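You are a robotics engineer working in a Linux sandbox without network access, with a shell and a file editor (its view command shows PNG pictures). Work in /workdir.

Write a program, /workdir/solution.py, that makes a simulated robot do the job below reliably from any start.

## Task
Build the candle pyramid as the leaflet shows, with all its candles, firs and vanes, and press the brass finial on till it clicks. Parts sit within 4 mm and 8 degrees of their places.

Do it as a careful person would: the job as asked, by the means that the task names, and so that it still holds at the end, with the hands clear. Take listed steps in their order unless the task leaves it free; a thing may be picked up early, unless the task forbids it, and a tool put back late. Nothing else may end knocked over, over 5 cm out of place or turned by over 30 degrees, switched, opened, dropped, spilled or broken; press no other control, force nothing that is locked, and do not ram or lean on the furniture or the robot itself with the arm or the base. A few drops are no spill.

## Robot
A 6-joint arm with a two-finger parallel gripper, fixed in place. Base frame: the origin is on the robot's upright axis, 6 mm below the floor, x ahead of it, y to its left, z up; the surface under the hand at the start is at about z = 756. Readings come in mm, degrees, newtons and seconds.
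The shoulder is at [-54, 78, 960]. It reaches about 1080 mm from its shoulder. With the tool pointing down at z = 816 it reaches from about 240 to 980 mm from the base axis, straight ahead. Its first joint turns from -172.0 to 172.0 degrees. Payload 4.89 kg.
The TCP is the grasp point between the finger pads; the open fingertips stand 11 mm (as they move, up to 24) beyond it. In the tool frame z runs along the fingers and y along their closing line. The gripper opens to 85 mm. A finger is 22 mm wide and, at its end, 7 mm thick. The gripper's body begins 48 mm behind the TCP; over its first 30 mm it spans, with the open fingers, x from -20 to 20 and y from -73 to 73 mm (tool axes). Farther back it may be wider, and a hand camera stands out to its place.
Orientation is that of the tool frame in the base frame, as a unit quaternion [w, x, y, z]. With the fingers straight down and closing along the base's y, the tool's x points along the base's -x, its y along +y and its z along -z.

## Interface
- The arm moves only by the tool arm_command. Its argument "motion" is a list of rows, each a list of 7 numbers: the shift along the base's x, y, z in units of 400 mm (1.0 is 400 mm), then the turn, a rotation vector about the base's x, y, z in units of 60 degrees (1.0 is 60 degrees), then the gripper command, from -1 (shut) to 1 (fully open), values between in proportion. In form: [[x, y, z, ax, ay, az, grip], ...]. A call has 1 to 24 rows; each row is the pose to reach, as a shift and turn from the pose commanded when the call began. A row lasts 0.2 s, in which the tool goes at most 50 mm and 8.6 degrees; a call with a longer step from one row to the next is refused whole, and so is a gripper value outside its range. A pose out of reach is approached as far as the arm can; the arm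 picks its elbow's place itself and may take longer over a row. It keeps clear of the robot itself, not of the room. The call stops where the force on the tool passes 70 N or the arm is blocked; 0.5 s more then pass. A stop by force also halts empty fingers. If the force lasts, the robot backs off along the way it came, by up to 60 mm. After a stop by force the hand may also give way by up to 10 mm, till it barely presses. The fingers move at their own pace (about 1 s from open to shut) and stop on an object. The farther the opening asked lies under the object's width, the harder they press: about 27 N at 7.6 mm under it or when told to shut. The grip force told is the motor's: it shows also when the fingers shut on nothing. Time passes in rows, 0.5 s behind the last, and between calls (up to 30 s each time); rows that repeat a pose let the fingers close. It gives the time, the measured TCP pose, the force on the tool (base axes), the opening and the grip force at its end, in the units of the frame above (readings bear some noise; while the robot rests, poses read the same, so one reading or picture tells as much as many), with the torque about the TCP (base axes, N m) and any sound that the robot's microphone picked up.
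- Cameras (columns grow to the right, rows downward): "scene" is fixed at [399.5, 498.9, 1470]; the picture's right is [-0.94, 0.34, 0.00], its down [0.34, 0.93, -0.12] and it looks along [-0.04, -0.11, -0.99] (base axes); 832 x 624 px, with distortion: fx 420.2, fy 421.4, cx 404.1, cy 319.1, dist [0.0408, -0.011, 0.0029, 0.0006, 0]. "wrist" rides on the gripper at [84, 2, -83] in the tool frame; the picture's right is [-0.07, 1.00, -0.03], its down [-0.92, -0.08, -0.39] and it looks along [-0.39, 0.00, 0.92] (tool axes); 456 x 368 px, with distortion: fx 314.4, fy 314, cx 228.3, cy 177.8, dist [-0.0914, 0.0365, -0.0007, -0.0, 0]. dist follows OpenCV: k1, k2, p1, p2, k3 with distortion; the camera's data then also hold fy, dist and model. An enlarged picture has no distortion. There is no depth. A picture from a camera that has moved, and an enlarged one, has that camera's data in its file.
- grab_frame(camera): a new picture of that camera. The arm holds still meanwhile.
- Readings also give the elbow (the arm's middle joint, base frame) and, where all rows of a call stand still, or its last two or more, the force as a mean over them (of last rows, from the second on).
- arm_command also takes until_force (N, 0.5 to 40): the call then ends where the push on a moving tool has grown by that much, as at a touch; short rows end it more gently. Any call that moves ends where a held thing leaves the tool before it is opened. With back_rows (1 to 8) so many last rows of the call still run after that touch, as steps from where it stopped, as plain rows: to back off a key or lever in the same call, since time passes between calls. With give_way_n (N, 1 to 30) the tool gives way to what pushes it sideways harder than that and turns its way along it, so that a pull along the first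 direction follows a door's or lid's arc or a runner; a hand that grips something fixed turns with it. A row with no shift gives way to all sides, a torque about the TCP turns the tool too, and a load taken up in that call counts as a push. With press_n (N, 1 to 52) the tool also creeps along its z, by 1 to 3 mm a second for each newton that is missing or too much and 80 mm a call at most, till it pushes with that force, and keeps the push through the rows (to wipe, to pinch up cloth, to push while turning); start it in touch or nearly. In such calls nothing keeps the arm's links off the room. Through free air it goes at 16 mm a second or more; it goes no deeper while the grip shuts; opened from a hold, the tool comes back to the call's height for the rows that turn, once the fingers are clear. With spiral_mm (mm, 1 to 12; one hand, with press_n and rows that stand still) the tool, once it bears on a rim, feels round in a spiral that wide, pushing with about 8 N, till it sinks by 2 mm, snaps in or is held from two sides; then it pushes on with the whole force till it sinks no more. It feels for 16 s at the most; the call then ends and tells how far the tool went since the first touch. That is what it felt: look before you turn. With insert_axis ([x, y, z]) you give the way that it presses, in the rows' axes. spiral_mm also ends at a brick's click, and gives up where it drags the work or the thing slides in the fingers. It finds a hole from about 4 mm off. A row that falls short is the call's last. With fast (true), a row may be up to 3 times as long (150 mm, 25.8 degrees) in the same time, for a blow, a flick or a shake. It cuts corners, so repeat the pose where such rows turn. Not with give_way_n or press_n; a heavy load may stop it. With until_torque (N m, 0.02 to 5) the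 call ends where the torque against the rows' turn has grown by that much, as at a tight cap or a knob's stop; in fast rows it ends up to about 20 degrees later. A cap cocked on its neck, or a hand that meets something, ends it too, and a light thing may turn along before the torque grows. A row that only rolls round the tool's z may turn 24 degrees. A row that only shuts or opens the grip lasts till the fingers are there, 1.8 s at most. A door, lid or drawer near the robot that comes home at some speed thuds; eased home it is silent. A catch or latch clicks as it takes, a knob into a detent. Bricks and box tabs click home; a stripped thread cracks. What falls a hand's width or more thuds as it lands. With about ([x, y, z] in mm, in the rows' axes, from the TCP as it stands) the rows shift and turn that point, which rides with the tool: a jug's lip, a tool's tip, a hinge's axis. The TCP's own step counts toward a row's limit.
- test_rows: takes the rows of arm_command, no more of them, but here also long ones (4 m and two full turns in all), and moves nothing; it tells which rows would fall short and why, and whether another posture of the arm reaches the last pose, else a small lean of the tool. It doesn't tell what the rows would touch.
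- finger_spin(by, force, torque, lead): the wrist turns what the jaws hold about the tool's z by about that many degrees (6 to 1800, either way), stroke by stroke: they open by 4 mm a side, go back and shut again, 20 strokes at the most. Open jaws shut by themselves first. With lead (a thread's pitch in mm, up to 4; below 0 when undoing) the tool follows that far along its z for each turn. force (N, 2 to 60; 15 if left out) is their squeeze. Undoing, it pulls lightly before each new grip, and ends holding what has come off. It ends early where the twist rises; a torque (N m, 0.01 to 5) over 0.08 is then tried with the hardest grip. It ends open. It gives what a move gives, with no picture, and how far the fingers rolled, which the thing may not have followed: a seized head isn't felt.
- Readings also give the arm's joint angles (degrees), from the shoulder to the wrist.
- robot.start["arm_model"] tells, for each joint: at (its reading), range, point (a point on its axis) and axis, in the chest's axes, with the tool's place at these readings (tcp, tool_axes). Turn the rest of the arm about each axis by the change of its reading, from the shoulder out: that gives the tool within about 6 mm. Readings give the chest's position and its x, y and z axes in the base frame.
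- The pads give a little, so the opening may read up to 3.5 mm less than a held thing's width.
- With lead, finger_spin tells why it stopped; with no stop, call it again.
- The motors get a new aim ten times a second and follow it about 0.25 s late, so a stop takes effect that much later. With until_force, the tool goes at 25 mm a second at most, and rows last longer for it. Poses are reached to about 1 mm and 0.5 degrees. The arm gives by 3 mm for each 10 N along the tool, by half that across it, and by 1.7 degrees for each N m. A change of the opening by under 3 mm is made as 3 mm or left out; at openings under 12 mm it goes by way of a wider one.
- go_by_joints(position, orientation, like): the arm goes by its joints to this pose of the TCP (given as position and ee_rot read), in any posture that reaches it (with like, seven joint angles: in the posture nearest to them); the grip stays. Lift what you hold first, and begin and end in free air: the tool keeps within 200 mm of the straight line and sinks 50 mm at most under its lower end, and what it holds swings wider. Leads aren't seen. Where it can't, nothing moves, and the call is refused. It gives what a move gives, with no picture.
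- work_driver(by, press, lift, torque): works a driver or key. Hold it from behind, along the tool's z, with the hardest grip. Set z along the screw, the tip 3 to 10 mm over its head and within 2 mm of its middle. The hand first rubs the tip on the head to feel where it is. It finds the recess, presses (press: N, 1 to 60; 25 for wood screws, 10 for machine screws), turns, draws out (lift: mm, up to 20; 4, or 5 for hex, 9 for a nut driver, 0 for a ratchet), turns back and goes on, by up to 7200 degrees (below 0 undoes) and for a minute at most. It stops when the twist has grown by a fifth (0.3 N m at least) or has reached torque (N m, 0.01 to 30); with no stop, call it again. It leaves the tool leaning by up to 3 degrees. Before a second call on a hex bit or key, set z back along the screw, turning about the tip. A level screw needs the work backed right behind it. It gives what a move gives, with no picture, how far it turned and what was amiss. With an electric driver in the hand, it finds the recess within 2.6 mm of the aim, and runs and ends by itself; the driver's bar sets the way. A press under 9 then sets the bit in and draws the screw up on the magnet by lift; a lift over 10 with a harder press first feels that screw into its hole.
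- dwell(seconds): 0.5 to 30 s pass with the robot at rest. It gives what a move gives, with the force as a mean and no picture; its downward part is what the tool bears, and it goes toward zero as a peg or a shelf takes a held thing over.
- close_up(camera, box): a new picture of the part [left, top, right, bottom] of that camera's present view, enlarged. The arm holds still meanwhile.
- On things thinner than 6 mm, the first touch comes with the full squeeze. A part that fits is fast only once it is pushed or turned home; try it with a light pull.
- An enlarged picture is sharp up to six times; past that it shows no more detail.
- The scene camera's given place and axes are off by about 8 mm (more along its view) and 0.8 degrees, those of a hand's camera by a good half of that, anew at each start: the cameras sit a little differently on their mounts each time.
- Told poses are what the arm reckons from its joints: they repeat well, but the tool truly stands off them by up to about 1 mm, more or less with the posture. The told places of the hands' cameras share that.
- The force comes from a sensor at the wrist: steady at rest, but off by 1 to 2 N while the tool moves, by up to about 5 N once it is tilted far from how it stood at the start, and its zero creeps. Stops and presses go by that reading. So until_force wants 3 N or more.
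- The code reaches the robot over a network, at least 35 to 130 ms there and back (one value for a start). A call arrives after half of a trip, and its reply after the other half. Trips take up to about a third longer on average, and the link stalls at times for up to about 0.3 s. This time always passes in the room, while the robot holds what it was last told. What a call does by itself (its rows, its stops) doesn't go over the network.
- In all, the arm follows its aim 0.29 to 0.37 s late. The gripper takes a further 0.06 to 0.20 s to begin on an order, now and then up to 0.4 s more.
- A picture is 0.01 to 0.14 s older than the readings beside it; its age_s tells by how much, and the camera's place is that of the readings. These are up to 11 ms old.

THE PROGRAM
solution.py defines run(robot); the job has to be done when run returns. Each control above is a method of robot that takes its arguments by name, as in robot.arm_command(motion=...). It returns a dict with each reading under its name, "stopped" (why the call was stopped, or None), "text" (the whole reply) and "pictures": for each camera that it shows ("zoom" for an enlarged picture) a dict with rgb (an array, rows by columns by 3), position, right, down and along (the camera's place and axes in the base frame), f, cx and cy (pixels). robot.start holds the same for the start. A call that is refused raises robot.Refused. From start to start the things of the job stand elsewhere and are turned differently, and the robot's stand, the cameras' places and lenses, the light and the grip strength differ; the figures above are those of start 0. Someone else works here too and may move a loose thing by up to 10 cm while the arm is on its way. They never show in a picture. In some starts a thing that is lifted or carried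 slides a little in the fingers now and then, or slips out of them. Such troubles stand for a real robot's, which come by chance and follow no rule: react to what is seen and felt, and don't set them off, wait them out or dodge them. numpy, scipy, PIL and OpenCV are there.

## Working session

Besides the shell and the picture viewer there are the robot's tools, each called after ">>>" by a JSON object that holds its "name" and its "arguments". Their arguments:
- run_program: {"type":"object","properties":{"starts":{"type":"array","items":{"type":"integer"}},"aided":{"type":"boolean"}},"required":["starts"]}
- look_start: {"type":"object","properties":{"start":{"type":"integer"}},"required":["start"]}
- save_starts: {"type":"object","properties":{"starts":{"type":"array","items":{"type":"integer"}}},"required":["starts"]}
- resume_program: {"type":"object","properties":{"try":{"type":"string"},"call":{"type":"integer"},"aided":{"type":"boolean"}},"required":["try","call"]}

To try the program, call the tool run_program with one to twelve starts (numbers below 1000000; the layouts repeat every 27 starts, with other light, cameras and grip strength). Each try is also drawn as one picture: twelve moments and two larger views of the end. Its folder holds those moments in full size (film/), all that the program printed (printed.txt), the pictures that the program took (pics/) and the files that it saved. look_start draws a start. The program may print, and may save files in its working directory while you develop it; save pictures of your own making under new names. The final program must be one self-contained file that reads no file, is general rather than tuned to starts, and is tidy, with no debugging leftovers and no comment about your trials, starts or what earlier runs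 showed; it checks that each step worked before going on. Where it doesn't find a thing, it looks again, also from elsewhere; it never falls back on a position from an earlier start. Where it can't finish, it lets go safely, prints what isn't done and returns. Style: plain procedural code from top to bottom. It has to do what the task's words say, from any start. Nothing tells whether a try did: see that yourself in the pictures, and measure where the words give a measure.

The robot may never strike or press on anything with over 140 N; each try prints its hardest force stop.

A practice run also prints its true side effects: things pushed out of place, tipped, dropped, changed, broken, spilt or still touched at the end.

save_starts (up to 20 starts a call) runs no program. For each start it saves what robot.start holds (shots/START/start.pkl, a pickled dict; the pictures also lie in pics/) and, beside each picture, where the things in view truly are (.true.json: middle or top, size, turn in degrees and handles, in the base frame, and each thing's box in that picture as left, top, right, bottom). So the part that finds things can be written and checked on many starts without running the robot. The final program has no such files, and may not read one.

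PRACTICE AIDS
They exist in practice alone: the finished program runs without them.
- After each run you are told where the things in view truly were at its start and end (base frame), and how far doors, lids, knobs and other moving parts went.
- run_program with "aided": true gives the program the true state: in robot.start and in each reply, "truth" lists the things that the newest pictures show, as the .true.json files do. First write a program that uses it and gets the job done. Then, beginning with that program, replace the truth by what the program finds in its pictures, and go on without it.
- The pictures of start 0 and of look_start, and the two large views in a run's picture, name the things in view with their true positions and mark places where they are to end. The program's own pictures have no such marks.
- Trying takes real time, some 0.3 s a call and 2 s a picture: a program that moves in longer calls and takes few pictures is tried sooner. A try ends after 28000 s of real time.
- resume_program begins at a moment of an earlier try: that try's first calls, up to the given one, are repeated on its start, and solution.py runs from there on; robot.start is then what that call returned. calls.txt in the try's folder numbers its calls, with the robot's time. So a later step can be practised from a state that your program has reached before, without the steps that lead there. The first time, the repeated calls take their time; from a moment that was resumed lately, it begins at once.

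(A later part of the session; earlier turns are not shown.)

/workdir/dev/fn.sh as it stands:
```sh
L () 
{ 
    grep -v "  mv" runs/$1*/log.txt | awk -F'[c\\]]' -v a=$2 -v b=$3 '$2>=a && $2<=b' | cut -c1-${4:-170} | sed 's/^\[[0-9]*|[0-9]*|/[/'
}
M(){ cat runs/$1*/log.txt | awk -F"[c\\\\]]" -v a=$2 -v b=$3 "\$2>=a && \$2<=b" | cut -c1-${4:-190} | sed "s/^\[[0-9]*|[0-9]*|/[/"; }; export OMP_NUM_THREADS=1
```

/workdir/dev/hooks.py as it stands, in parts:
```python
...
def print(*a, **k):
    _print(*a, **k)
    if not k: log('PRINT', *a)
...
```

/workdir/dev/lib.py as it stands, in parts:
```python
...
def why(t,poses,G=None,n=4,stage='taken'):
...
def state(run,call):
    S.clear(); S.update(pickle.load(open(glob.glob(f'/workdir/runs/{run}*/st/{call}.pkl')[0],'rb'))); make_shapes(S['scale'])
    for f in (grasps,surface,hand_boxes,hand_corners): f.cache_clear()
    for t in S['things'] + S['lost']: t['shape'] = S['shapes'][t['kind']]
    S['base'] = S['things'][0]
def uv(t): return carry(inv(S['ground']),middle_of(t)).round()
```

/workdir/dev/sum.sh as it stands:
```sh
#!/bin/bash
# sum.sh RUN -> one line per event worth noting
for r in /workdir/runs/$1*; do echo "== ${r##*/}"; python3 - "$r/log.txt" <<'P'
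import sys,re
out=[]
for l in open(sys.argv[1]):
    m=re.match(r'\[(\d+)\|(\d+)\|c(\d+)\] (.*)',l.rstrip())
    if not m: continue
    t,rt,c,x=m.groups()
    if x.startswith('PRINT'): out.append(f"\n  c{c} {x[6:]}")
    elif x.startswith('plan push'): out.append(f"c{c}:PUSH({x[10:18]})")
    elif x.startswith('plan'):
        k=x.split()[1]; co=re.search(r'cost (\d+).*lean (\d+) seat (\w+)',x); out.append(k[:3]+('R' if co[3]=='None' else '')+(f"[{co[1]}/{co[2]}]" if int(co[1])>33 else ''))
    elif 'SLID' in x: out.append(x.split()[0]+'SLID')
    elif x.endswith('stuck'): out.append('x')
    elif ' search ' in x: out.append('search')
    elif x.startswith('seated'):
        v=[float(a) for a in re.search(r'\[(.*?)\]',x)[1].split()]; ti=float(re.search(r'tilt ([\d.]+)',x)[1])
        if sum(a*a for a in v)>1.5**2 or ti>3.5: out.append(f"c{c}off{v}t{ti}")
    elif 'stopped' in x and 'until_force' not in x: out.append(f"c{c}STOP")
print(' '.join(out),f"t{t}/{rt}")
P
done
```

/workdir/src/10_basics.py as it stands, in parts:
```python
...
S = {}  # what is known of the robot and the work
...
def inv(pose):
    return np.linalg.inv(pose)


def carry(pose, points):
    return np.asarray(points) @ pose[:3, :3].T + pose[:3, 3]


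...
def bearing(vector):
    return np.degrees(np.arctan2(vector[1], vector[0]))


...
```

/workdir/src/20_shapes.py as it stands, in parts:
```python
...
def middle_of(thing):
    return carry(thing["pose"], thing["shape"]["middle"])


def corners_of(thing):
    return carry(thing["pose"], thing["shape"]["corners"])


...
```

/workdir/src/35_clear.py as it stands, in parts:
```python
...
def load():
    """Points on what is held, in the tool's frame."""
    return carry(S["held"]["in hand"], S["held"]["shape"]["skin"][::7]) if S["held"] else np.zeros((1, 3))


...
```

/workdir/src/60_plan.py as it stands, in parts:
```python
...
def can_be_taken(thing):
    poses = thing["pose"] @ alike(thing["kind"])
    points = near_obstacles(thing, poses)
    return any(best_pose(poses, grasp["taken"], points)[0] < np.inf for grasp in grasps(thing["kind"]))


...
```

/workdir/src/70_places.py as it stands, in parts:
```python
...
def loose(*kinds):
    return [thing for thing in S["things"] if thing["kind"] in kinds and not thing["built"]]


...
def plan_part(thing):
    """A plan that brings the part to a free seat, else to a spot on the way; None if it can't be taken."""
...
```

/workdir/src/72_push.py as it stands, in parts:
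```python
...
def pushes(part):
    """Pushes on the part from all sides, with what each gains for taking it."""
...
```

```bash
cd /workdir && . dev/fn.sh && bash dev/sum.sh 023; L 023_start266 640 670; L 023_start266 870 900; cat dev/lib.py
```

```text
== 023_start264
can can can can tur fir fir fir sha pil pil finR[44/50] croR[41/35] cro hub van van van van van van fin c941off[-0.84, 0.37, 1.47]t0.3 
  c956 The pyramid is built. t1266/1795
== 023_start265
can can can can tur x fir fir fir sha pil pil finR[38/50] cro hub van van van c785off[-0.47, -0.34, 1.47]t3.1 van #126SLID c828off[-0.3, -0.26, 1.18]t3.6 van van c916off[-0.28, -1.22, 1.05]t3.3 fin 
  c967 The pyramid is built. t1230/1711
== 023_start266
can #4SLID can can can tur fir fir fir sha x pil pil finR[36/1] finR[39/49] cro hub 
  c657 Setback: a vane is not where it was. search van van van van van 
  c884 Setback: the vane can't be taken where it is. 
  c892 Setback: the vane can't be taken where it is. 
  c900 Setback: the vane can't be taken where it is. 
  c908 Setback: the vane can't be taken where it is. 
  c916 Setback: the vane can't be taken where it is. 
  c924 Setback: the vane can't be taken where it is. 
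  c928 Not done: vane, finial. t1634/2287
== 023_start267
can #7SLID can can can tur #33SLID fir fir fir sha pil pil finR[46/35] croR[49/31] cro hub van van van van c827off[-0.26, 0.16, 1.0]t3.7 van van fin 
  c956 The pyramid is built. t1189/1796
== 023_start268
can can can can tur fir fir fir sha pil pil finR 
  c524 Setback: a finial is not where it was. search finR finR[43/50] c602:PUSH(crossbar) c618:PUSH(crossbar) cro c687off[-0.66, 0.45, -1.28]t0.4 hub van van van van van van fin c1023off[0.4, 0.57, 1.71]t0.1 
  c1029 The pyramid is built. t1356/1973
== 023_start269
can can can can tur fir fir fir sha pil pil finR finR[46/45] croR cro hub van #104SLID 
  c691 Setback: the vane sits too badly in the fingers to be placed. van van van van van c904off[-0.04, 0.14, 0.87]t3.6 vanR #148SLID van[36/42] fin 
  c1024 The pyramid is built. t1430/1989
== 023_start270
can can can can tur fir fir fir sha pil pil finR[40/50] cro hub vanR van c704off[-0.23, -0.22, 1.16]t3.7 van van van van 
  c880 Setback: the vane can't be taken where it is. 
  c888 Setback: the vane can't be taken where it is. 
  c896 Setback: the vane can't be taken where it is. 
  c904 Setback: the vane can't be taken where it is. vanR[89/43] 
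  c922 Setback: the vane sits too badly in the fingers to be placed. van[39/37] fin 
  c1018 The pyramid is built. t1723/2536
== 023_start272
can can can can tur fir fir shaR[37/45] pilR[35/40] pilR[36/40] firR[45/50] fir sha[37/45] pil[38/50] pil[36/50] finR[45/35] cro hub van van van van van van c999off[-0.1, 2.04, 0.91]t3.3 fin c1041off[-0.19, 0.02, 1.57]t0.3 
  c1050 The pyramid is built. t1358/1942
== 023_start277
can can can can tur fir fir fir sha pil pil finR finR[41/35] cro hub van van van van van van fin c948off[-0.58, -0.08, 2.14]t0.1 
  c954 The pyramid is built. t1216/1709
== 023_start278
can can can can tur fir fir fir sha pil pil finR finR[41/50] cro hub vanR[76/33] van #116SLID van van c842off[-0.32, 0.19, 0.93]t3.8 van c885off[-0.46, -0.13, 1.56]t3.0 van #148SLID c930off[-0.27, 0.19, 1.15]t3.7 vanR van[36/42] c998off[-0.58, -1.31, 1.35]t3.2 fin c1040off[-0.7, -0.49, 2.04]t0.3 
  c1050 The pyramid is built. t1476/2275
== 023_start288
can can can can tur fir fir fir sha pil pil finR finR[42/45] c557:PUSH(crossbar) cro hub van van van van van van c928off[-0.37, 1.45, 0.97]t4.0 fin c969off[0.27, 0.44, 1.88]t0.3 
  c977 The pyramid is built. t1300/1915
== 023_start290
can can can can tur fir fir fir sha pil pil finR[69/50] finR[40/50] c562STOP 
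  c562 Setback: a finial slipped out of the fingers. search finR cro #101SLID finR[43/50] 
  c671 Setback: a finial is not where it was. search finR[51/35] hub van c763STOP c792off[-0.47, 0.12, 1.08]t3.6 vanR[68/39] van van van c947off[-0.2, 0.21, 0.84]t3.7 van van[36/31] fin c1076off[-0.29, -0.15, 2.09]t0.4 
  c1084 The pyramid is built. t1551/2180
[c644] insert hub [0. 0.] got [ 0.06 -0.12 -0.38]
[c651] #98 fit hub 2 d[-0.42  0.06  0.09] r[ 0.1 -0.1 -0. ] s0.75 m0.75 n109 tilt0.3 z152.0
[c651] #99 fit hub 2 d[-0. -0.  0.] r[-0. -0. -0.] s0.75 m0.75 n109 tilt0.3 z152.0
[c651] seated hub [-0.2   0.09 -0.19] tilt 0.5 yaw -0.2
[c651] ===== vane
[c657] #100 fit vane 2 d[ -2.06 -13.15   1.85] r[ -32.  -157.8  -16.4] s0.04 m0.03 n101 tilt133.6 z5.9
[c657] PRINT Setback: a vane is not where it was.
[c659] ===== vane
[c669] #101 search vane [(array([-244., -117.,   15.]), 0.76), (array([-243.,  -70.,   15.]), 0.76), (array([-243.,  -23.,   15.]), 0.73), (array([-243.,   23., 
[c871] insert vane [0. 0.] got [-0.07 -0.35 -0.09]
[c878] #139 fit hub 2 d[-0.3   0.92 -0.17] r[-2.8 -1.3  1.1] s0.67 m0.67 n105 tilt3.1 z151.9
[c878] #140 fit hub 2 d[-0.   -0.   -0.03] r[-0.  -0.1  0. ] s0.67 m0.67 n104 tilt3.1 z151.8
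[c878] #141 fit vane 2 d[-0.29 -0.24 -1.1 ] r[-2.1 -1.9 -0.1] s0.74 m0.74 n101 tilt5.9 z167.8
[c878] seated vane [-0.07  0.21  1.17] tilt 2.9 yaw 121.6
[c878] ===== vane
[c884] #142 fit vane 2 d[-0.27 -0.28  0.87] r[-0.5 -0.7  0. ] s0.75 m0.75 n101 tilt31.0 z4.7
[c884] PRINT Setback: the vane can't be taken where it is.
[c886] ===== vane
[c892] #143 fit vane 2 d[-0.09  0.42 -1.02] r[0.3 0.4 0.2] s0.81 m0.81 n69 tilt31.6 z3.7
[c892] PRINT Setback: the vane can't be taken where it is.
[c894] ===== vane
[c900] #144 fit vane 2 d[-0.09  0.35 -0.42] r[-1.7  0.5  0.7] s0.58 m0.58 n102 tilt31.1 z1.8
[c900] PRINT Setback: the vane can't be taken where it is.
import glob,pickle,json,time,sys,os
for _f in sorted(glob.glob('/workdir/src/*.py')): exec(compile(open(_f).read(),_f,'exec'))
np.set_printoptions(suppress=True,linewidth=200,precision=2)
def load0(start):
    D=pickle.load(open(sorted(glob.glob(f'/workdir/runs/*_start{start}/survey.pkl'))[-1],'rb')); S.clear(); S.update(D['S']); return D
def mont(ims,cols,w=456,out='/workdir/dev/a.png',names=None):
    ims=[cv2.resize(i,(w,int(i.shape[0]*w/i.shape[1])),interpolation=cv2.INTER_AREA) for i in ims]; h=max(i.shape[0] for i in ims)
    M=np.zeros((h*(-(-len(ims)//cols)),w*cols,3),np.uint8)
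    for k,i in enumerate(ims):
        i=np.ascontiguousarray(i); cv2.putText(i,str(names[k] if names else k),(3,12),0,0.42,(255,255,0),1,cv2.LINE_AA)
        M[h*(k//cols):h*(k//cols)+i.shape[0],w*(k%cols):w*(k%cols+1)]=i
    cv2.imwrite(out,M[...,::-1])
def loadc(start):
    """calibrated survey"""
    D=pickle.load(open(f'/workdir/cache/c{start}.pkl','rb')); S.clear(); S.update(D['S']); [v.update(distance=330) for v in D['V']+D['B']]; return D
def pmap(f,xs):
    import multiprocessing as mp
    cv2.setNumThreads(1)
    with mp.Pool(2) as p: return p.map(f,xs,1)
def overlay(view,things,around=(),k=2,crop=None):
    im=cv2.resize(view['rgb'],None,fx=k,fy=k,interpolation=cv2.INTER_CUBIC)
    for t in things:
        ch,tr=visible_edges(view,t,[a for a in around if a is not t],500)
        for p,w in zip(project(view,carry(t['pose'],t['shape']['points'][ch]))[0],tr):
            cv2.circle(im,tuple((((p+.5)*k-.5)*16).astype(int).tolist()),12,(0,255,0) if w==1 else (0,255,255),-1,cv2.LINE_AA,4)
    if crop is not None:
        p=project(view,corners_of(crop))[0]*k; c=(p.min(0)+p.max(0))/2; r=int(np.ptp(p,axis=0).max()*.6+8*k)
        im=cv2.getRectSubPix(im,(2*r,2*r),tuple(np.clip(c,0,np.array(im.shape[1::-1])-1).tolist()))
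    return im
shapes=make_shapes
def loads(start):
    D=loadc(start); S.update(pickle.load(open(f'/workdir/cache/s{start}.pkl','rb'))); return D
def best_views(V,t,n):
    ok=[v for v in V if in_picture(v,project(v,middle_of(t)[None])[0],20)[0] and not hidden(v,middle_of(t)[None],[])[0]]
    return sorted(ok,key=lambda v:norm(v['eye'][:3,3]-middle_of(t)))[:n]
def upto(s,kind):
    D=loads(s); S.update(dice=np.random.default_rng(0),setbacks=0,held=None)
    for f in (grasps,surface,hand_boxes,hand_corners): f.cache_clear()
    for k in STEPS:
        if k==kind: break
        for n,t in enumerate(loose(k)): t.update(pose=seat_pose(k,n),seat=n,built=True)
    return D
def desc(g): T=g['tool']; return f"c{g['cost']:.0f} p{np.degrees(np.arcsin(T[0,2])):.0f} r{np.degrees(np.arctan2(T[1,2],-T[2,2])):.0f} tip{carry(T,Z*fingertip(g['width'])).round(1)} w{g['width']:.1f}"
def why(t,poses,G=None,n=4,stage='taken'):
    pts=near_obstacles(t,poses); R=[]
    for g in G or grasps(t['kind']):
        g=dict(g[stage],cost=g['cost'])
        T=poses@g['tool']; c=strain(T)
        for k in np.flatnonzero(c<np.inf):
            w=g['width']; cs=carry(T[k],np.vstack([hand_corners(round(w)),hand_corners(round(w+PLAY))])); gr=over_ground(cs).min()
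            if gr<0: R.append((gr-1,gr,0,0,0,g,T[k])); continue
            b=pts[pts[:,2]>cs[:,2].min()]
            a=min(gap(T[k],w,pts),gap(T[k],w+PLAY,pts)); room=min(gap(shift(*way_out(T[k])*r)@T[k],w+PLAY,b) for r in (0,12,28,50,80)) if a>0 else 0
            ag=arm_gap(T[k],b) if room>0 else 0
            R.append((min(gr,a,room,ag/10)+.01*min(gr,2),gr,a,room,ag,g,T[k]))
    print(' reachable',len(R))
    for r in sorted(R,key=lambda r:-r[0])[:n]: print('  ground %.1f gap %.1f room %.1f arm %.0f'%r[1:5],desc(r[5]),'lean %.0f'%angle_between(r[6][:3,2],-Z))
def state(run,call):
    S.clear(); S.update(pickle.load(open(glob.glob(f'/workdir/runs/{run}*/st/{call}.pkl')[0],'rb'))); make_shapes(S['scale'])
    for f in (grasps,surface,hand_boxes,hand_corners): f.cache_clear()
    for t in S['things'] + S['lost']: t['shape'] = S['shapes'][t['kind']]
    S['base'] = S['things'][0]
def uv(t): return carry(inv(S['ground']),middle_of(t)).round()
```

```bash
cd /workdir && . dev/fn.sh && cat > /tmp/a.py <<'E'
exec(open('/workdir/dev/lib.py').read())
for run,c in (('023_start266',886),('023_start270',882)):
    state(run,c)
    S['setbacks']=0
    for t in S['things']:
        if not t['built']: print(t['kind'],uv(t),middle_of(t).round())
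    v=loose('vane')[0]
    print(inv(S['ground'])@v['pose'])
    L=[t for t in S['things'] if t['kind']=='leaflet']
    for l in L: print(carry(inv(S['ground']),corners_of(l)).round())
    why(v,v['pose'][None],n=6)
    t0=time.time(); print(can_be_taken(v),time.time()-t0)
    t0=time.time(); print(plan_part(v),time.time()-t0)
    P=list(pushes(v)); print(len(P),sorted([round(p['gain'],1) for p in P])[::-1][:10])
E
python3 /tmp/a.py; L 023_start270 870 930
```

```text
vane rack [-207.   -0.    7.] [147. 585. 762.]
fir rack [150. -61.   4.] [506. 536. 759.]
candle rack [211. -46.   7.] [566. 553. 763.]
pillar rack [281. -56.   7.] [637. 546. 762.]
leaflet [  0. 255. 122.] [345. 846. 878.]
finial [-300.  119.   17.] [ 49. 700. 772.]
vane [-247.  278.    0.] [ 97. 861. 755.]
[[  -0.35    0.84    0.42 -233.13]
 [  -0.93   -0.24   -0.3   317.98]
 [  -0.15   -0.49    0.86    4.38]
 [   0.      0.      0.      1.  ]]
[[-202.  184.   -4.]
 [ 202.  184.   -4.]
 [ 202.  328.  247.]
 [-202.  328.  247.]
 [-202.  181.   -3.]
 [ 202.  181.   -3.]
 [ 202.  325.  249.]
 [-202.  325.  249.]]
 reachable 338
  ground 1.9 gap 12.0 room 12.0 arm 35 c62 p7 r61 tip[26.8  4.   5.4] w65.1 lean 31
  ground 0.9 gap 12.0 room 12.0 arm 35 c60 p7 r61 tip[29.2  5.2  5.3] w69.6 lean 31
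  ground 0.7 gap 12.0 room 12.0 arm 35 c57 p-10 r75 tip[15.5 -3.2  4.3] w11.1 lean 49
  ground 0.7 gap 12.0 room 12.0 arm 35 c62 p-10 r75 tip[15.5 -3.2  4.3] w11.1 lean 49
  ground 9.7 gap 0.0 room 0.0 arm 0 c17 p10 r0 tip[5.6 0.  7.6] w11.1 lean 30
  ground 8.4 gap 0.0 room 0.0 arm 0 c15 p10 r0 tip[5.8 0.  6.2] w11.1 lean 30
True 1.280609130859375
None 23.23913335800171
97 [np.float64(1.6), np.float64(1.6), np.float64(1.6), np.float64(1.3), np.float64(1.3), np.float64(1.3), np.float64(1.2), np.float64(1.1), np.float64(1.0), np.float64(1.0)]
vane rack [-208.   -0.    7.] [345. 450. 771.]
fir rack [151. -61.   4.] [682. 311. 768.]
candle rack [212. -47.   7.] [745. 312. 771.]
pillar rack [283. -57.   7.] [811. 287. 771.]
leaflet [ -5. 256. 123.] [599. 654. 887.]
vane [ -1. -89.   6.] [527. 317. 770.]
finial [-300.   75.   17.] [271. 543. 781.]
[[  0.99  -0.1    0.12 -43.42]
 [  0.02   0.86   0.5  -91.53]
 [ -0.15  -0.49   0.86  11.03]
 [  0.     0.     0.     1.  ]]
[[-207.  186.   -4.]
 [ 197.  186.   -4.]
 [ 197.  328.  249.]
 [-207.  328.  249.]
 [-207.  183.   -2.]
 [ 197.  183.   -2.]
 [ 197.  325.  251.]
 [-207.  325.  251.]]
 reachable 842
  ground 2.7 gap 12.0 room 12.0 arm 35 c50 p20 r75 tip[14.  -2.9  5. ] w11.0 lean 45
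  ground 2.7 gap 12.0 room 12.0 arm 35 c55 p20 r75 tip[14.  -2.9  5. ] w11.0 lean 45
  ground 1.8 gap 12.0 room 12.0 arm 35 c49 p10 r75 tip[14.8 -1.6  4.3] w11.3 lean 44
  ground 1.8 gap 12.0 room 12.0 arm 35 c54 p10 r75 tip[14.8 -1.6  4.3] w11.3 lean 44
  ground 1.4 gap 12.0 room 12.0 arm 35 c54 p0 r75 tip[15.1 -3.2  4.2] w10.6 lean 46
  ground 1.4 gap 12.0 room 12.0 arm 35 c59 p0 r75 tip[15.1 -3.2  4.2] w10.6 lean 46
True 1.6254534721374512
None 38.5003936290741
105 [np.float64(-0.3), np.float64(-0.3), np.float64(-0.3), np.float64(-0.3), np.float64(-0.3), np.float64(-0.3), np.float64(-0.3), np.float64(-0.3), np.float64(-0.3), np.float64(-0.3)]
[c874] #139 fit hub 2 d[-0.84  1.03  0.31] r[-1.2 -2.9 -0.2] s0.66 m0.66 n106 tilt3.3 z152.2
[c874] #140 fit hub 2 d[ 0.01 -0.01  0.01] r[ 0.  -0.1  0. ] s0.68 m0.68 n105 tilt3.3 z152.2
[c874] #141 fit vane 2 d[ 0.79 -0.58 -0.94] r[-0.9 -3.2  0.2] s0.70 m0.70 n101 tilt6.5 z168.0
[c874] seated vane [-0.36 -0.01  1.06] tilt 3.3 yaw 178.6
[c874] ===== vane
[c880] #142 fit vane 2 d[-0.39 -0.16 -0.4 ] r[ 0.2 -0.7 -0.4] s0.76 m0.76 n100 tilt31.2 z11.7
[c880] PRINT Setback: the vane can't be taken where it is.
[c882] ===== vane
[c888] #143 fit vane 2 d[ 0.22  0.19 -0.27] r[-0.1  0.3  0.2] s0.74 m0.74 n99 tilt31.4 z11.7
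[c888] PRINT Setback: the vane can't be taken where it is.
[c890] ===== vane
[c896] #144 fit vane 2 d[-0.28 -0.07 -0.05] r[-0.9 -0.2  0.1] s0.68 m0.68 n101 tilt32.1 z11.3
[c896] PRINT Setback: the vane can't be taken where it is.
[c898] ===== vane
[c904] #145 fit vane 2 d[-0.09 -0.43  1.7 ] r[1.2 1.4 0.3] s0.71 m0.71 n102 tilt31.7 z14.4
[c904] PRINT Setback: the vane can't be taken where it is.
[c906] ===== vane
[c912] #146 fit vane 2 d[ 0.81 -0.11 -0.88] r[-1.8 -0.6 -0. ] s0.75 m0.75 n101 tilt33.0 z12.7
[c912] plan vane [ -1. -90.   7.] cost 89 w 11.3 lean 43 seat None tip [14.8 -1.6  4.3]
[c915] #147 fit vane 1 d[ 0.22 -0.19  0.01] r[ 0.1 -0.  -0. ] s0.60 m0.60 n50 tilt32.9 z12.8
[c921] #148 hold d[-0.2   2.03  1.09] r[-5.  -0.6 -0.9] s0.64 | slid d[-0.2   2.03  1.09] r[-5.  -0.6 -0.9] s0.64 
[c922] #149 hold d[-0.02  0.15  0.01] r[-0.1  0.   0.1] s0.62 g0.01 | slid d[-0.02  0.15  0.01] r[-0.1  0.   0.1] s0.62 g0.01 
[c922] PRINT Setback: the vane sits too badly in the fingers to be placed.
[c928] ===== vane
```

```bash
cd /workdir && cat dev/t_drop.py; grep -h "is not where it was" runs/0[12]*/printed.txt | sort | uniq -c; ls runs | wc -l
```

```text
exec(open('/workdir/dev/t_plan.py').read())
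def drop(s):
    rng=np.random.default_rng(s+int(os.environ.get('SEED',0))); msg=f'{s}({s%27})'; t0=time.time()
    for kind in os.environ.get('K','candle fir shaft pillar').split():
        upto(s,kind); F=loose(kind); t=F[0]; seats=rng.permutation(STEPS[kind])
        for f,m in zip(F[1:],seats): f.update(pose=seat_pose(kind,m),seat=int(m),built=True)
        rest=lying_vane(rng.choice([-30,-30,150,60])) if kind=='vane' else resting(kind,turn(Y*LYING.get(kind,0)))
        tree=cKDTree(obstacles(t))
        while True:
            t['pose']=S['ground']@shift(rng.uniform(-250,280),rng.uniform(-130,110))@turn(Z*rng.uniform(0,360))@rest
            if tree.query(carry(t['pose'],t['shape']['skin']))[0].min()>3 and has_room(t,others(t)): break
        msg+=f' {kind[:3]}{uv(t)[:2].astype(int)}>{seats[-1]}:'
        for _ in range(5):
            if loose(kind) and not msg.endswith('NONE,'): msg+=step(kind)
        msg+='!'*len(loose(kind))
    print(msg+f' t{time.time()-t0:.0f}',flush=True)
pmap(drop,[int(a) for a in sys.argv[1:]] or range(108,135))
      4 Setback: a candle is not where it was.
     11 Setback: a finial is not where it was.
      1 Setback: a fir is not where it was.
      1 Setback: a hub is not where it was.
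      2 Setback: a turntable is not where it was.
     11 Setback: a vane is not where it was.
     14 Setback: the candle's seat is not where it was.
      9 Setback: the fir's seat is not where it was.
      6 Setback: the vane's seat is not where it was.
      5 Trying again: a vane is not where it was.
99
```

```bash
cd /workdir && cat src/75_look.py
```

```text
# ---------------------------------------------------------------- keeping track of things

# First guesses for a slide in the fingers: sideways, downward and turned about the closing line.
SLIDES = [(0, 0, 0), (0, 3, 0), (0, 7, 0), (0, 12, 0), (3, 1, 0), (-3, 1, 0), (0, 2, 5), (0, 2, -5), (0, 2, 13), (0, 2, -13)]
FAR_SLIDES = list(itertools.product((-5, 0, 5), range(-2, 15, 4), range(-63, 64, 9)))
FLIP_HEIGHTS = {"finial": 18, "vane": 5}  # turned over about this height, these look much the same


def look(point, distance, yaw, aside=0.0):
    """Takes the hand camera to where it sees the point, farther off where things are in the way."""
    return travel_to_first((viewpoint(point, distance + extra, yaw + swing, aside=aside)
                            for extra in (0, 25, 50, 80, 120, 170) for swing in (0, 30, -30)), 20)


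def heading(tool):
    return bearing(tool[:3, 1]) - 90


def close_views(things, yaw):
    """Enlarged pictures of the things from the left and from the right; from higher up while a tall part is missing."""
    points = np.vstack([corners_of(thing) for thing in things])
    middle = (points.min(0) + points.max(0)) / 2
    distance = 175 + norm(points - middle).max() + 90 * any(map(missing, ("shaft", "pillar")))
    return [snap(points, 10) for aside in (-0.33, 0.33) if look(middle, distance, yaw, aside)]


def riders(thing):
    """The thing and the parts built on it that move with it."""
    kinds = {"base": STEPS, "turntable": ["fir"], "hub": ["vane"]}.get(thing["kind"], [])
    return [thing, *built(*kinds)] if thing["built"] else [thing]


def displace(things, change):
    for thing in things:
        thing["pose"] = change @ thing["pose"]


def find_spin(thing, views):
    """Turns a hub or a turntable about its axis so that its free holes lie on the spots that differ most from its top."""
    kind, seats = {"turntable": ("fir", FIR_SEATS), "hub": ("vane", VANE_SEATS)}.get(thing["kind"], (None, []))
    holes = [seat for number, seat in enumerate(seats) if number in free_seats(kind)]
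    if not holes:
        return
    spins = np.arange(-PERIOD[thing["kind"]] / 2, PERIOD[thing["kind"]] / 2)
    patch = np.vstack([carry(hole, ring(circle(2)[::8], 0)) for hole in holes]) * S["scale"]
    points = np.array([carry(thing["pose"] @ turn(Z * spin), patch) for spin in spins])
    odd, count = 0 * spins, 0 * spins + 3
    for view in views:
        spots = project(view, points)[0]
        seen = in_picture(view, spots) & ~hidden(view, np.vstack(points), [thing, *others(thing)]).reshape(len(spins), -1)
        if seen.any():
            logs = np.log(sample(view["rgb"], spots) + np.float32(10))
            odd += (np.minimum(1, norm(logs - np.median(logs[seen], axis=0))) * seen).sum(1)
            count += seen.sum(1)
    share = odd / count
    if share.max() > max(0.5, 0.2 + share[len(spins) // 2]):
        displace(riders(thing), thing["pose"] @ turn(Z * spins[share.argmax()]) @ inv(thing["pose"]))


def refit(thing, views, slack, reach=3.0, start=None):
    """A judged fit of a known thing, from its pose or from another."""
    find_spin(thing, views)
    around, guess = others(thing), thing if start is None else dict(thing, pose=start)
    found = judge(fit(guess, views, slack, reach, around=around), views, around)
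    log_fit(thing, found, views)  #DEV
    return found


def settle(thing, found):
    """Takes over a fitted pose if the pictures bear it out, and tells whether they do."""
    sound = found["support"] > (0.33 if thing["built"] else 0.42) and found["merit"] > 0.15 and found["shown"] > 12
    if sound:
        displace(riders(thing), found["pose"] @ inv(thing["pose"]))
    return sound


def locate(thing, views):
    """Fits a thing closely, from several first guesses. Tells whether it is still about where it was."""
    around, middle = others(thing), middle_of(thing)
    flips = [np.eye(4)]
    if thing["kind"] in FLIP_HEIGHTS and not thing["built"]:
        flips.append(turn_about(Z * FLIP_HEIGHTS[thing["kind"]] * S["scale"], X * 180))
    near = [shift(*offset) for offset in (0 * X, 3 * X, -3 * X, 3 * Y, -3 * Y, 3 * Z, -3 * Z)]
    far = [shift(*S["dice"].normal(0, 5, 3)) @ turn_about(middle, S["dice"].normal(0, 8, 3)) for _ in range(25)]
    for changes in (near, near + far):
        fits = [fit(dict(thing, pose=change @ thing["pose"] @ flip), views, (5, 5, 4, 8, 8, 8), around=around)
                for change in changes for flip in flips]
        fits = [one for one in fits if thing["built"] or has_room(one, around, 5)] or [dict(fits[0], support=0.0)]
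        found = judge(max(fits, key=lambda one: one["support"]), views, around)
        if found["support"] > 0.5:
            break
    log_fit(thing, found, views)  #DEV
    if settle(thing, found) and thing["kind"] in ("turntable", "hub"):
        found = refit(thing, views, (1, 1, 1, 2, 2, 4), 1.5)
    return settle(thing, found)


def measure(thing, yaw):
    return locate(thing, close_views([thing], yaw))


def forget(thing):
    """Strikes a part off the known things, so that it is searched for again. Returns its kind."""
    S["things"] = others(thing)
    S["lost"].append(thing)
    if S["held"] is thing:
        S["held"] = None
    return thing["kind"]


def look_round(point):
    """Wide pictures of the ground round a point from four sides, and the corners of that patch."""
    spot = carry(inv(S["ground"]), point) * [1, 1, 0]
    point, side = carry(S["ground"], spot), np.sign(posture(S["tool"])[0][0, 5] + 1e-6)
    if not S["held"]:
        set_grip(85)
    views = [snap() for offset in (-100 * side, 100 * side) for aside in (-0.25, 0.25)
             if look(point, 330, facing(point, offset), aside)]
    return views, np.maximum(spot[:2] - 230, TABLE[0]), np.minimum(spot[:2] + 230, TABLE[1])


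def find_base_again():
    """Searches for the base round the place where it was. The mat and what is on it are taken to have gone with it."""
    base, frame = S["base"], inv(S["ground"]) @ S["base"]["pose"]
    views, low, high = look_round(middle_of(base))
    stack = stack_clues(views, low, high, frame[2, 3] + np.arange(-16, 17, 4))
    yaws = bearing(frame[:3, 0]) + np.arange(-60, 61, 2)
    guesses = scan(stack, "base", [shift(z=frame[2, 3])], np.ones(stack["cells"].shape[:2]), 3, yaws)
    fits = [refit(base, views, (5, 5, 0.5, 0, 0, 3), 4, pose) for _, pose in guesses]
    if settle(base, max(fits, key=lambda found: found["support"], default={"support": 0})):
        on_mat = [thing for thing in loose(*STEPS, *RACKS) if beyond_mat(middle_of(thing)) < 0 and thing is not S["held"]]
        displace(on_mat, base["pose"] @ inv(S["ground"] @ frame))
        S["ground"] = base["pose"] @ inv(frame)


def find_lost():
    """Searches round the places where things were last seen."""
    while S["lost"]:
        thing = S["lost"].pop()
        if missing(thing["kind"]):
            views, low, high = look_round(middle_of(thing))
            search([thing["kind"]], views, low, high)
            log_search(thing["kind"], views)  #DEV


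def check_surroundings(thing, yaw):
    """Makes sure that the loose parts round this one stand where they are thought to, and finds those that don't."""
    if look(middle_of(thing), 320, yaw):
        view = snap()
        for part in loose(*STEPS):
            distance = norm(middle_of(part) - middle_of(thing))
            if part is not thing and distance < 220 and in_picture(view, project(view, corners_of(part))[0]).all():
                found = refit(part, [view], (2, 2, 1, 2, 2, 3))
                if found["shown"] > 20 and found["support"] < 0.25 and not measure(part, yaw):
                    forget(part)
    find_lost()


def hold_view():
    """An enlarged picture of the held part, with the tool's pose at which it was taken."""
    corners = corners_of(S["held"])
    return dict(snap(corners[carry(inv(S["tool"]), corners)[:, 2] > -30], 10), hand=S["tool"])


def grip_frame():
    """A frame where the pads touch the held part, with y along the closing line and z as far downward as it can be."""
    tool = S["tool"]
    local = carry(inv(tool) @ S["held"]["pose"], S["held"]["shape"]["skin"])
    off_pad = np.maximum(0, abs(local[:, ::2] - [0, fingertip(S["width"]) - 18.75]) - [11, 18.75])
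    nearness = abs(local[:, 1]) - 5 * norm(off_pad)
    frame = shift(*carry(tool, local[nearness > nearness.max() - 0.7].mean(0) * [1, 0, 1]))
    frame[:3, :3] = np.c_[np.cross(tool[:3, 1], -way_out(tool)), tool[:3, 1], -way_out(tool)]
    return frame


def find_skew(askew):
    """Finds how far the pads have set the held part square, from the pose in the hand that it had when they met it."""
    thing, tool, view = S["held"], S["tool"], hold_view()
    around, frame = others(thing), grip_frame()
    fits = [fit(dict(thing, pose=tool @ between(thing["in hand"], askew, share)), [view], (0.5, 1.5, 2, 6, 4, 6), 3, frame, around)
            for share in np.arange(0, 1.3, 0.2)]
    best = max(fits, key=lambda found: found["support"] + 0.07 * (found is fits[0]))
    log_hold(thing, fits[0], best, best, [view])  #DEV
    thing.update({"pose": best["pose"], "in hand": inv(tool) @ best["pose"], "view": view})


def is_pinched(thing):
    low, high, _ = pinch(carry(inv(S["tool"]) @ thing["pose"], thing["shape"]["skin"]), 0, fingertip(S["width"]) + 1.5)
    return high - low > S["width"] - 2


def grain_match(thing, view, last):
    """How well the wood grain on the held part agrees between two pictures if it has not moved, up to 1."""
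    points = carry(thing["pose"], surface(thing["kind"]))
    spots = project(view, points)[0], project(last, carry(last["hand"] @ inv(view["hand"]), points))[0]
    seen = in_picture(view, spots[0]) & in_picture(last, spots[1]) & ~hidden(view, points, [thing])
    if seen.sum() < 50:
        return 0.0
    grains = []
    for picture, places, play in zip((view, last), spots, (np.arange(-0.6, 0.7, 0.2), [0])):
        zoom = picture["f"] / picture["distance"]
        logs = cv2.GaussianBlur(np.log(picture["rgb"].sum(-1, dtype=np.float32) + 30), (0, 0), 0.4 * zoom)
        grain = np.tanh(6 * zoom * sample(cv2.Sobel(logs, -1, 0, 1), places[seen] + np.outer(play, [0, zoom])[:, None]))
        grains.append(unit(grain - grain.mean(1, keepdims=True)))
    return (grains[0] @ grains[1][0]).max()


def check_hold():
    """Finds how the held part sits in the fingers. A slide counts if it shows in this picture and not in the last."""
    thing, tool, view = S["held"], S["tool"], hold_view()
    last, around, frame = thing["view"], others(thing), grip_frame()

    def fit_from(x, z, pitch, slack, reach):
        start = frame @ shift(x, 0, z) @ turn(Y * pitch) @ inv(frame) @ thing["pose"]
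        found = fit(dict(thing, pose=start), [view], slack, reach, frame, around)
        back = last["hand"] @ inv(tool)
        before = fit(dict(thing, pose=back @ found["pose"]), [last], (0.05, 1, 0.05, 1, 0.1, 1), 1, back @ frame, around)
        return dict(found, gain=found["support"] - before["support"])

    def score(found):
        slide = inv(frame) @ found["pose"] @ inv(thing["pose"]) @ frame
        rise = max(0, -slide[2, 3], (middle_of(found) - middle_of(thing))[2])
        return found["support"] + 0.7 * found["gain"] - 0.02 * (abs(slide[0, 3]) + rise) - 0.2 * abs(slide[0, 2])

    def has_slid(found):
        doubt = 0.2 + min(0.15, 0.015 * norm(turn_between(firm["pose"], found["pose"])))
        return (found["gain"] > firm["gain"] + doubt and found["support"] > firm["support"] + 0.07
                and found["shown"] > 15 and (middle_of(found) - middle_of(thing))[2] < 2 and is_pinched(found))

    best = firm = fit_from(0, 0, 0, (0.15, 1, 0.2, 2, 0.4, 3), 1.5)
    if firm["shown"] < 15:
        return
    unmoved, fits = fit_from(0, 0, 0, [0] * 6, 1), [firm]
    for guesses in () if thing["kind"] == "vane" and grain_match(thing, view, last) > 0.55 else (SLIDES, FAR_SLIDES):
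        fits = [fit_from(x, z, pitch, (0.3 + 0.5 * abs(x), 1, 4, 2, 1 + abs(pitch), 2), 3.5) for x, z, pitch in guesses]
        best = max([best, *filter(has_slid, fits)], key=score)
        if best is firm and firm["support"] > max(0.45, unmoved["support"] - unmoved["gain"] - 0.15):
            break
    log_hold(thing, firm, max(fits, key=score), best, [view, last])  #DEV
    if best["support"] < 0.25:
        raise Mishap(f"the {thing['kind']} can't be made out in the fingers")
    thing.update({"pose": best["pose"], "in hand": inv(tool) @ best["pose"], "view": view})
```

```bash
cd /workdir && cat dev/t_plan.py; cat dev/ed.py; sed -n 1,60p src/45_search.py; . dev/fn.sh; cat > /tmp/a.py <<'E'
exec(open('/workdir/dev/lib.py').read())
for run in ('023_start266','023_start270','023_start268','023_start290'):
    last=None
    for c in sorted(int(os.path.basename(f)[:-4]) for f in glob.glob(f'/workdir/runs/{run}/st/*')):
        D=pickle.load(open(f'/workdir/runs/{run}/st/{c}.pkl','rb'))
        k='vane' if run[-3:] in('266','270') else 'finial'
        s=str([(carry(inv(D['ground']),t['pose'][:3,3]).round(-1).astype(int).tolist(),int(round(bearing((inv(D['ground'])@t['pose'])[:3,0 if k=='vane' else 2]),-1))) for t in D['things'] if t['kind']==k and not t['built'] and (k!='vane' or t['pose'][2,2]<.97)])
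        if s!=last: print(run,c,s)
        last=s
E
python3 /tmp/a.py
```

```text
exec(open('/workdir/dev/lib.py').read())
def step(kind):
    if not loose(kind): return 'missing NONE,'
    for t in sorted(loose(kind), key=lambda part: (part.get("tries", 0), abs(part["pose"][2, 2]))):
        p=plan_part(t)
        if p: break
    t['tries']=t.get('tries',0)+1
    q=(not p or p['cost']>50 and kind not in ROUND) and plan_push(t)
    if q:
        m=t; m['pushes']=m.get('pushes',0)+1; m['pose']=q['result']; return f"({p and round(p['cost'])})PUSH[{m['kind'][:4]} g{q['gain']:.0f} l{q['length']} /{angle_between(q['start'][:3,2],-Z):.0f}],"
    if not p: return 'NONE,'
    l=angle_between((t['pose']@p['taken'])[:3,2],-Z)
    if 'spot' in p: t['pose']=p['spot']; t['pose']=shift(z=-over_ground(corners_of(t)).min())@t['pose']; t['laid']=True
    else: t.update(pose=seat_pose(kind,p['seat']),seat=p['seat'],built=True)
    return 'r'*('spot' in p)+f"{p['cost']:.0f}"+(f"/{l:.0f}" if l>7 else '')+','
def one(s):
    D=loads(s); S.update(dice=np.random.default_rng(0),setbacks=0,held=None); msg=f'{s}({s%27})'; t0=time.time()
    for f in (grasps,surface,hand_boxes,hand_corners): f.cache_clear()
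    for kind in STEPS:
        if kind=='crossbar':
            msg+=' F:'
            for _ in range(3):
                if not finial_ready() and not msg.endswith('NONE,'): msg+=step('finial')
        msg+=' '+kind[:3]+':'
        for _ in range(STEPS[kind]+3):
            if loose(kind) and not msg.endswith('NONE,'): msg+=step(kind)
        for t in loose(kind): n=free_seats(kind)[0]; t.update(pose=seat_pose(kind,n),seat=n,built=True); msg+='!'
    print(msg+f' t{time.time()-t0:.0f}',flush=True)
if sys.argv[0].endswith('t_plan.py'): pmap(one,[int(a) for a in sys.argv[1:]] or range(108,135))
import re
def sub(f,a,b,n=1):
    p=f'/workdir/src/{f}.py' if '/' not in f else '/workdir/'+f; s=open(p).read(); assert s.count(a)>=1,(f,a); assert n==0 or s.count(a)==n,(f,a,s.count(a)); open(p,'w').write(s.replace(a,b))
def fn(f,name,text):
    """replace a whole top-level function"""
    p=f'/workdir/src/{f}.py'; s=open(p).read(); m=re.search(r'^def %s\(.*?(?=^\n\n\S|\n\n\Z|\Z)'%name,s,re.S|re.M); assert m,(f,name)
    e=m.end(); rest=s[e:].lstrip('\n'); t=text.strip('\n')
    open(p,'w').write(s[:m.start()]+(t+'\n\n\n' if t else '')+rest)
# ---------------------------------------------------------------- searching pictures for things

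CELL = 2.5
LEVELS = np.r_[-8:44:4, 44:190:8]  # heights over the mat at which the pictures are laid on one another
TOPS = {"base": 0, "turntable": 8, "crossbar": 12, "hub": 16} | {kind: size[2] for kind, (size, _) in RACKS.items()}


def likeness(view, colour):
    """How well each pixel matches one of the kit's colours, from 0 to 1. Brass must also outshine what is round it."""
    if colour not in view:
        pale, deep, tolerance = map(np.float32, COLOURS[colour])
        logs = np.log(view["rgb"] + np.float32(6))
        offset = logs[..., [0, 2]] - logs[..., 1:2] - pale
        share = np.clip(offset @ (deep - pale) / ((deep - pale) @ (deep - pale)), 0, 1)
        match = 1 / (1 + (norm(offset - share[..., None] * (deep - pale)) / tolerance) ** 4)
        if colour == "brass":
            yellow, shrink = cv2.subtract(view["rgb"][..., 1], view["rgb"][..., 2]), view["distance"] / view["f"] / 2.2
            usual = cv2.medianBlur(cv2.resize(yellow, None, fx=shrink, fy=shrink, interpolation=cv2.INTER_AREA), 21)
            match *= np.clip((np.float32(yellow) - cv2.resize(usual, yellow.shape[::-1])) / 35, 0, 1)
        view[colour] = np.uint8(255 * match)
    return view[colour] / np.float32(255)


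def clues(view):
    """Per pixel: whether it is free of the fingers, its edges by their doubled compass angle, and its colour matches."""
    brightness, gx, gy = slopes(view)
    gx, gy = gx / ONE, gy / ONE
    cos2, sin2 = (gx * gx - gy * gy).sum(-1), 2 * (gx * gy).sum(-1)
    angle, slope = np.arctan2(sin2, cos2) / 2, np.hypot(cos2, sin2) ** 0.5
    across = np.stack([np.cos(angle), np.sin(angle)], -1)
    spots = np.stack(np.indices(angle.shape, np.float32)[::-1], -1)
    crest = (slope >= sample(slope, spots + across)) & (slope >= sample(slope, spots - across))
    strength = (slope * crest / (2.5 + 0.04 * cv2.blur(np.float32(brightness), (5, 5)))) ** 3
    normal = np.float32(np.dstack([across, -((spots - view["centre"]) * across).sum(-1) / view["f"]]))
    normal = normal @ np.float32(inv(S["ground"]) @ view["eye"])[:3, :3].T
    compass = 2 * np.arctan2(normal[..., 1], normal[..., 0])
    blur = 1.6 * view["f"] / 330
    edges = np.dstack([np.cos(compass), np.sin(compass)]) * (strength / (1 + strength))[..., None]
    free = np.ones(angle.shape, np.uint8)
    for (low, high), side in itertools.product(finger_boxes(view["width"]), (1, -1)):
        corners = np.array(list(itertools.product(*zip(low - 1.5, high + 1.5)))) * [1, side, 1]
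        cv2.fillConvexPoly(free, cv2.convexHull(project(view, carry(view["tool"], corners))[0].astype(np.int32)), 0)
    layers = [free, cv2.GaussianBlur(edges, (0, 0), blur) * 2.3 * blur, *(likeness(view, colour) for colour in COLOURS)]
    return np.dstack([np.int16(np.round(layer * ONE)) for layer in layers]) * free[..., None]


def stack_clues(views, low, high, levels=LEVELS):
    """The mean of all pictures' clues for each level and each cell of a patch of the ground."""
    size = np.ceil((np.array(high) - low) / CELL).astype(int)
    total = np.zeros((len(levels), size[1], size[0], 3 + len(COLOURS)), np.int16)
    for view in views:
        lens = np.array([[view["f"], 0, view["centre"][0]], [0, view["f"], view["centre"][1]], [0, 0, 1]])
        picture = clues(view)
        for layer, z in zip(total, levels):
            to_picture = lens @ (inv(view["eye"]) @ S["ground"] @ shift(*low, z))[:3, [0, 1, 3]] * [CELL, CELL, 1]
            layer += cv2.warpPerspective(picture, to_picture, size, flags=cv2.INTER_LINEAR | cv2.WARP_INVERSE_MAP)
    for layer in total:
        layer[:] = np.round(layer / (layer[..., :1] / ONE + 0.2))
    cells = np.stack(np.indices(size[::-1])[::-1], -1) * CELL + low
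    return {"clues": total, "levels": np.array(levels), "cells": cells, "frame": S["ground"]}
023_start266 47 [([-270, 250, 0], -110)]
023_start266 659 []
023_start266 712 [([-230, 320, 0], -110)]
023_start270 63 [([-290, 200, 0], 80)]
023_start270 663 [([-40, -90, 10], 0)]
023_start270 928 [([-150, -120, 10], 50)]
023_start270 970 []
023_start268 67 [([370, -60, 0], 160)]
023_start268 526 []
023_start268 570 [([-120, -110, 10], 150)]
023_start268 596 [([-140, -100, 0], -20)]
023_start268 1023 []
023_start290 71 [([240, -10, 10], -60)]
023_start290 545 [([-150, -110, 10], 0)]
023_start290 564 []
023_start290 601 [([-120, -100, 10], -150)]
023_start290 673 []
023_start290 709 [([-300, 120, 0], 120)]
023_start290 1076 []
```

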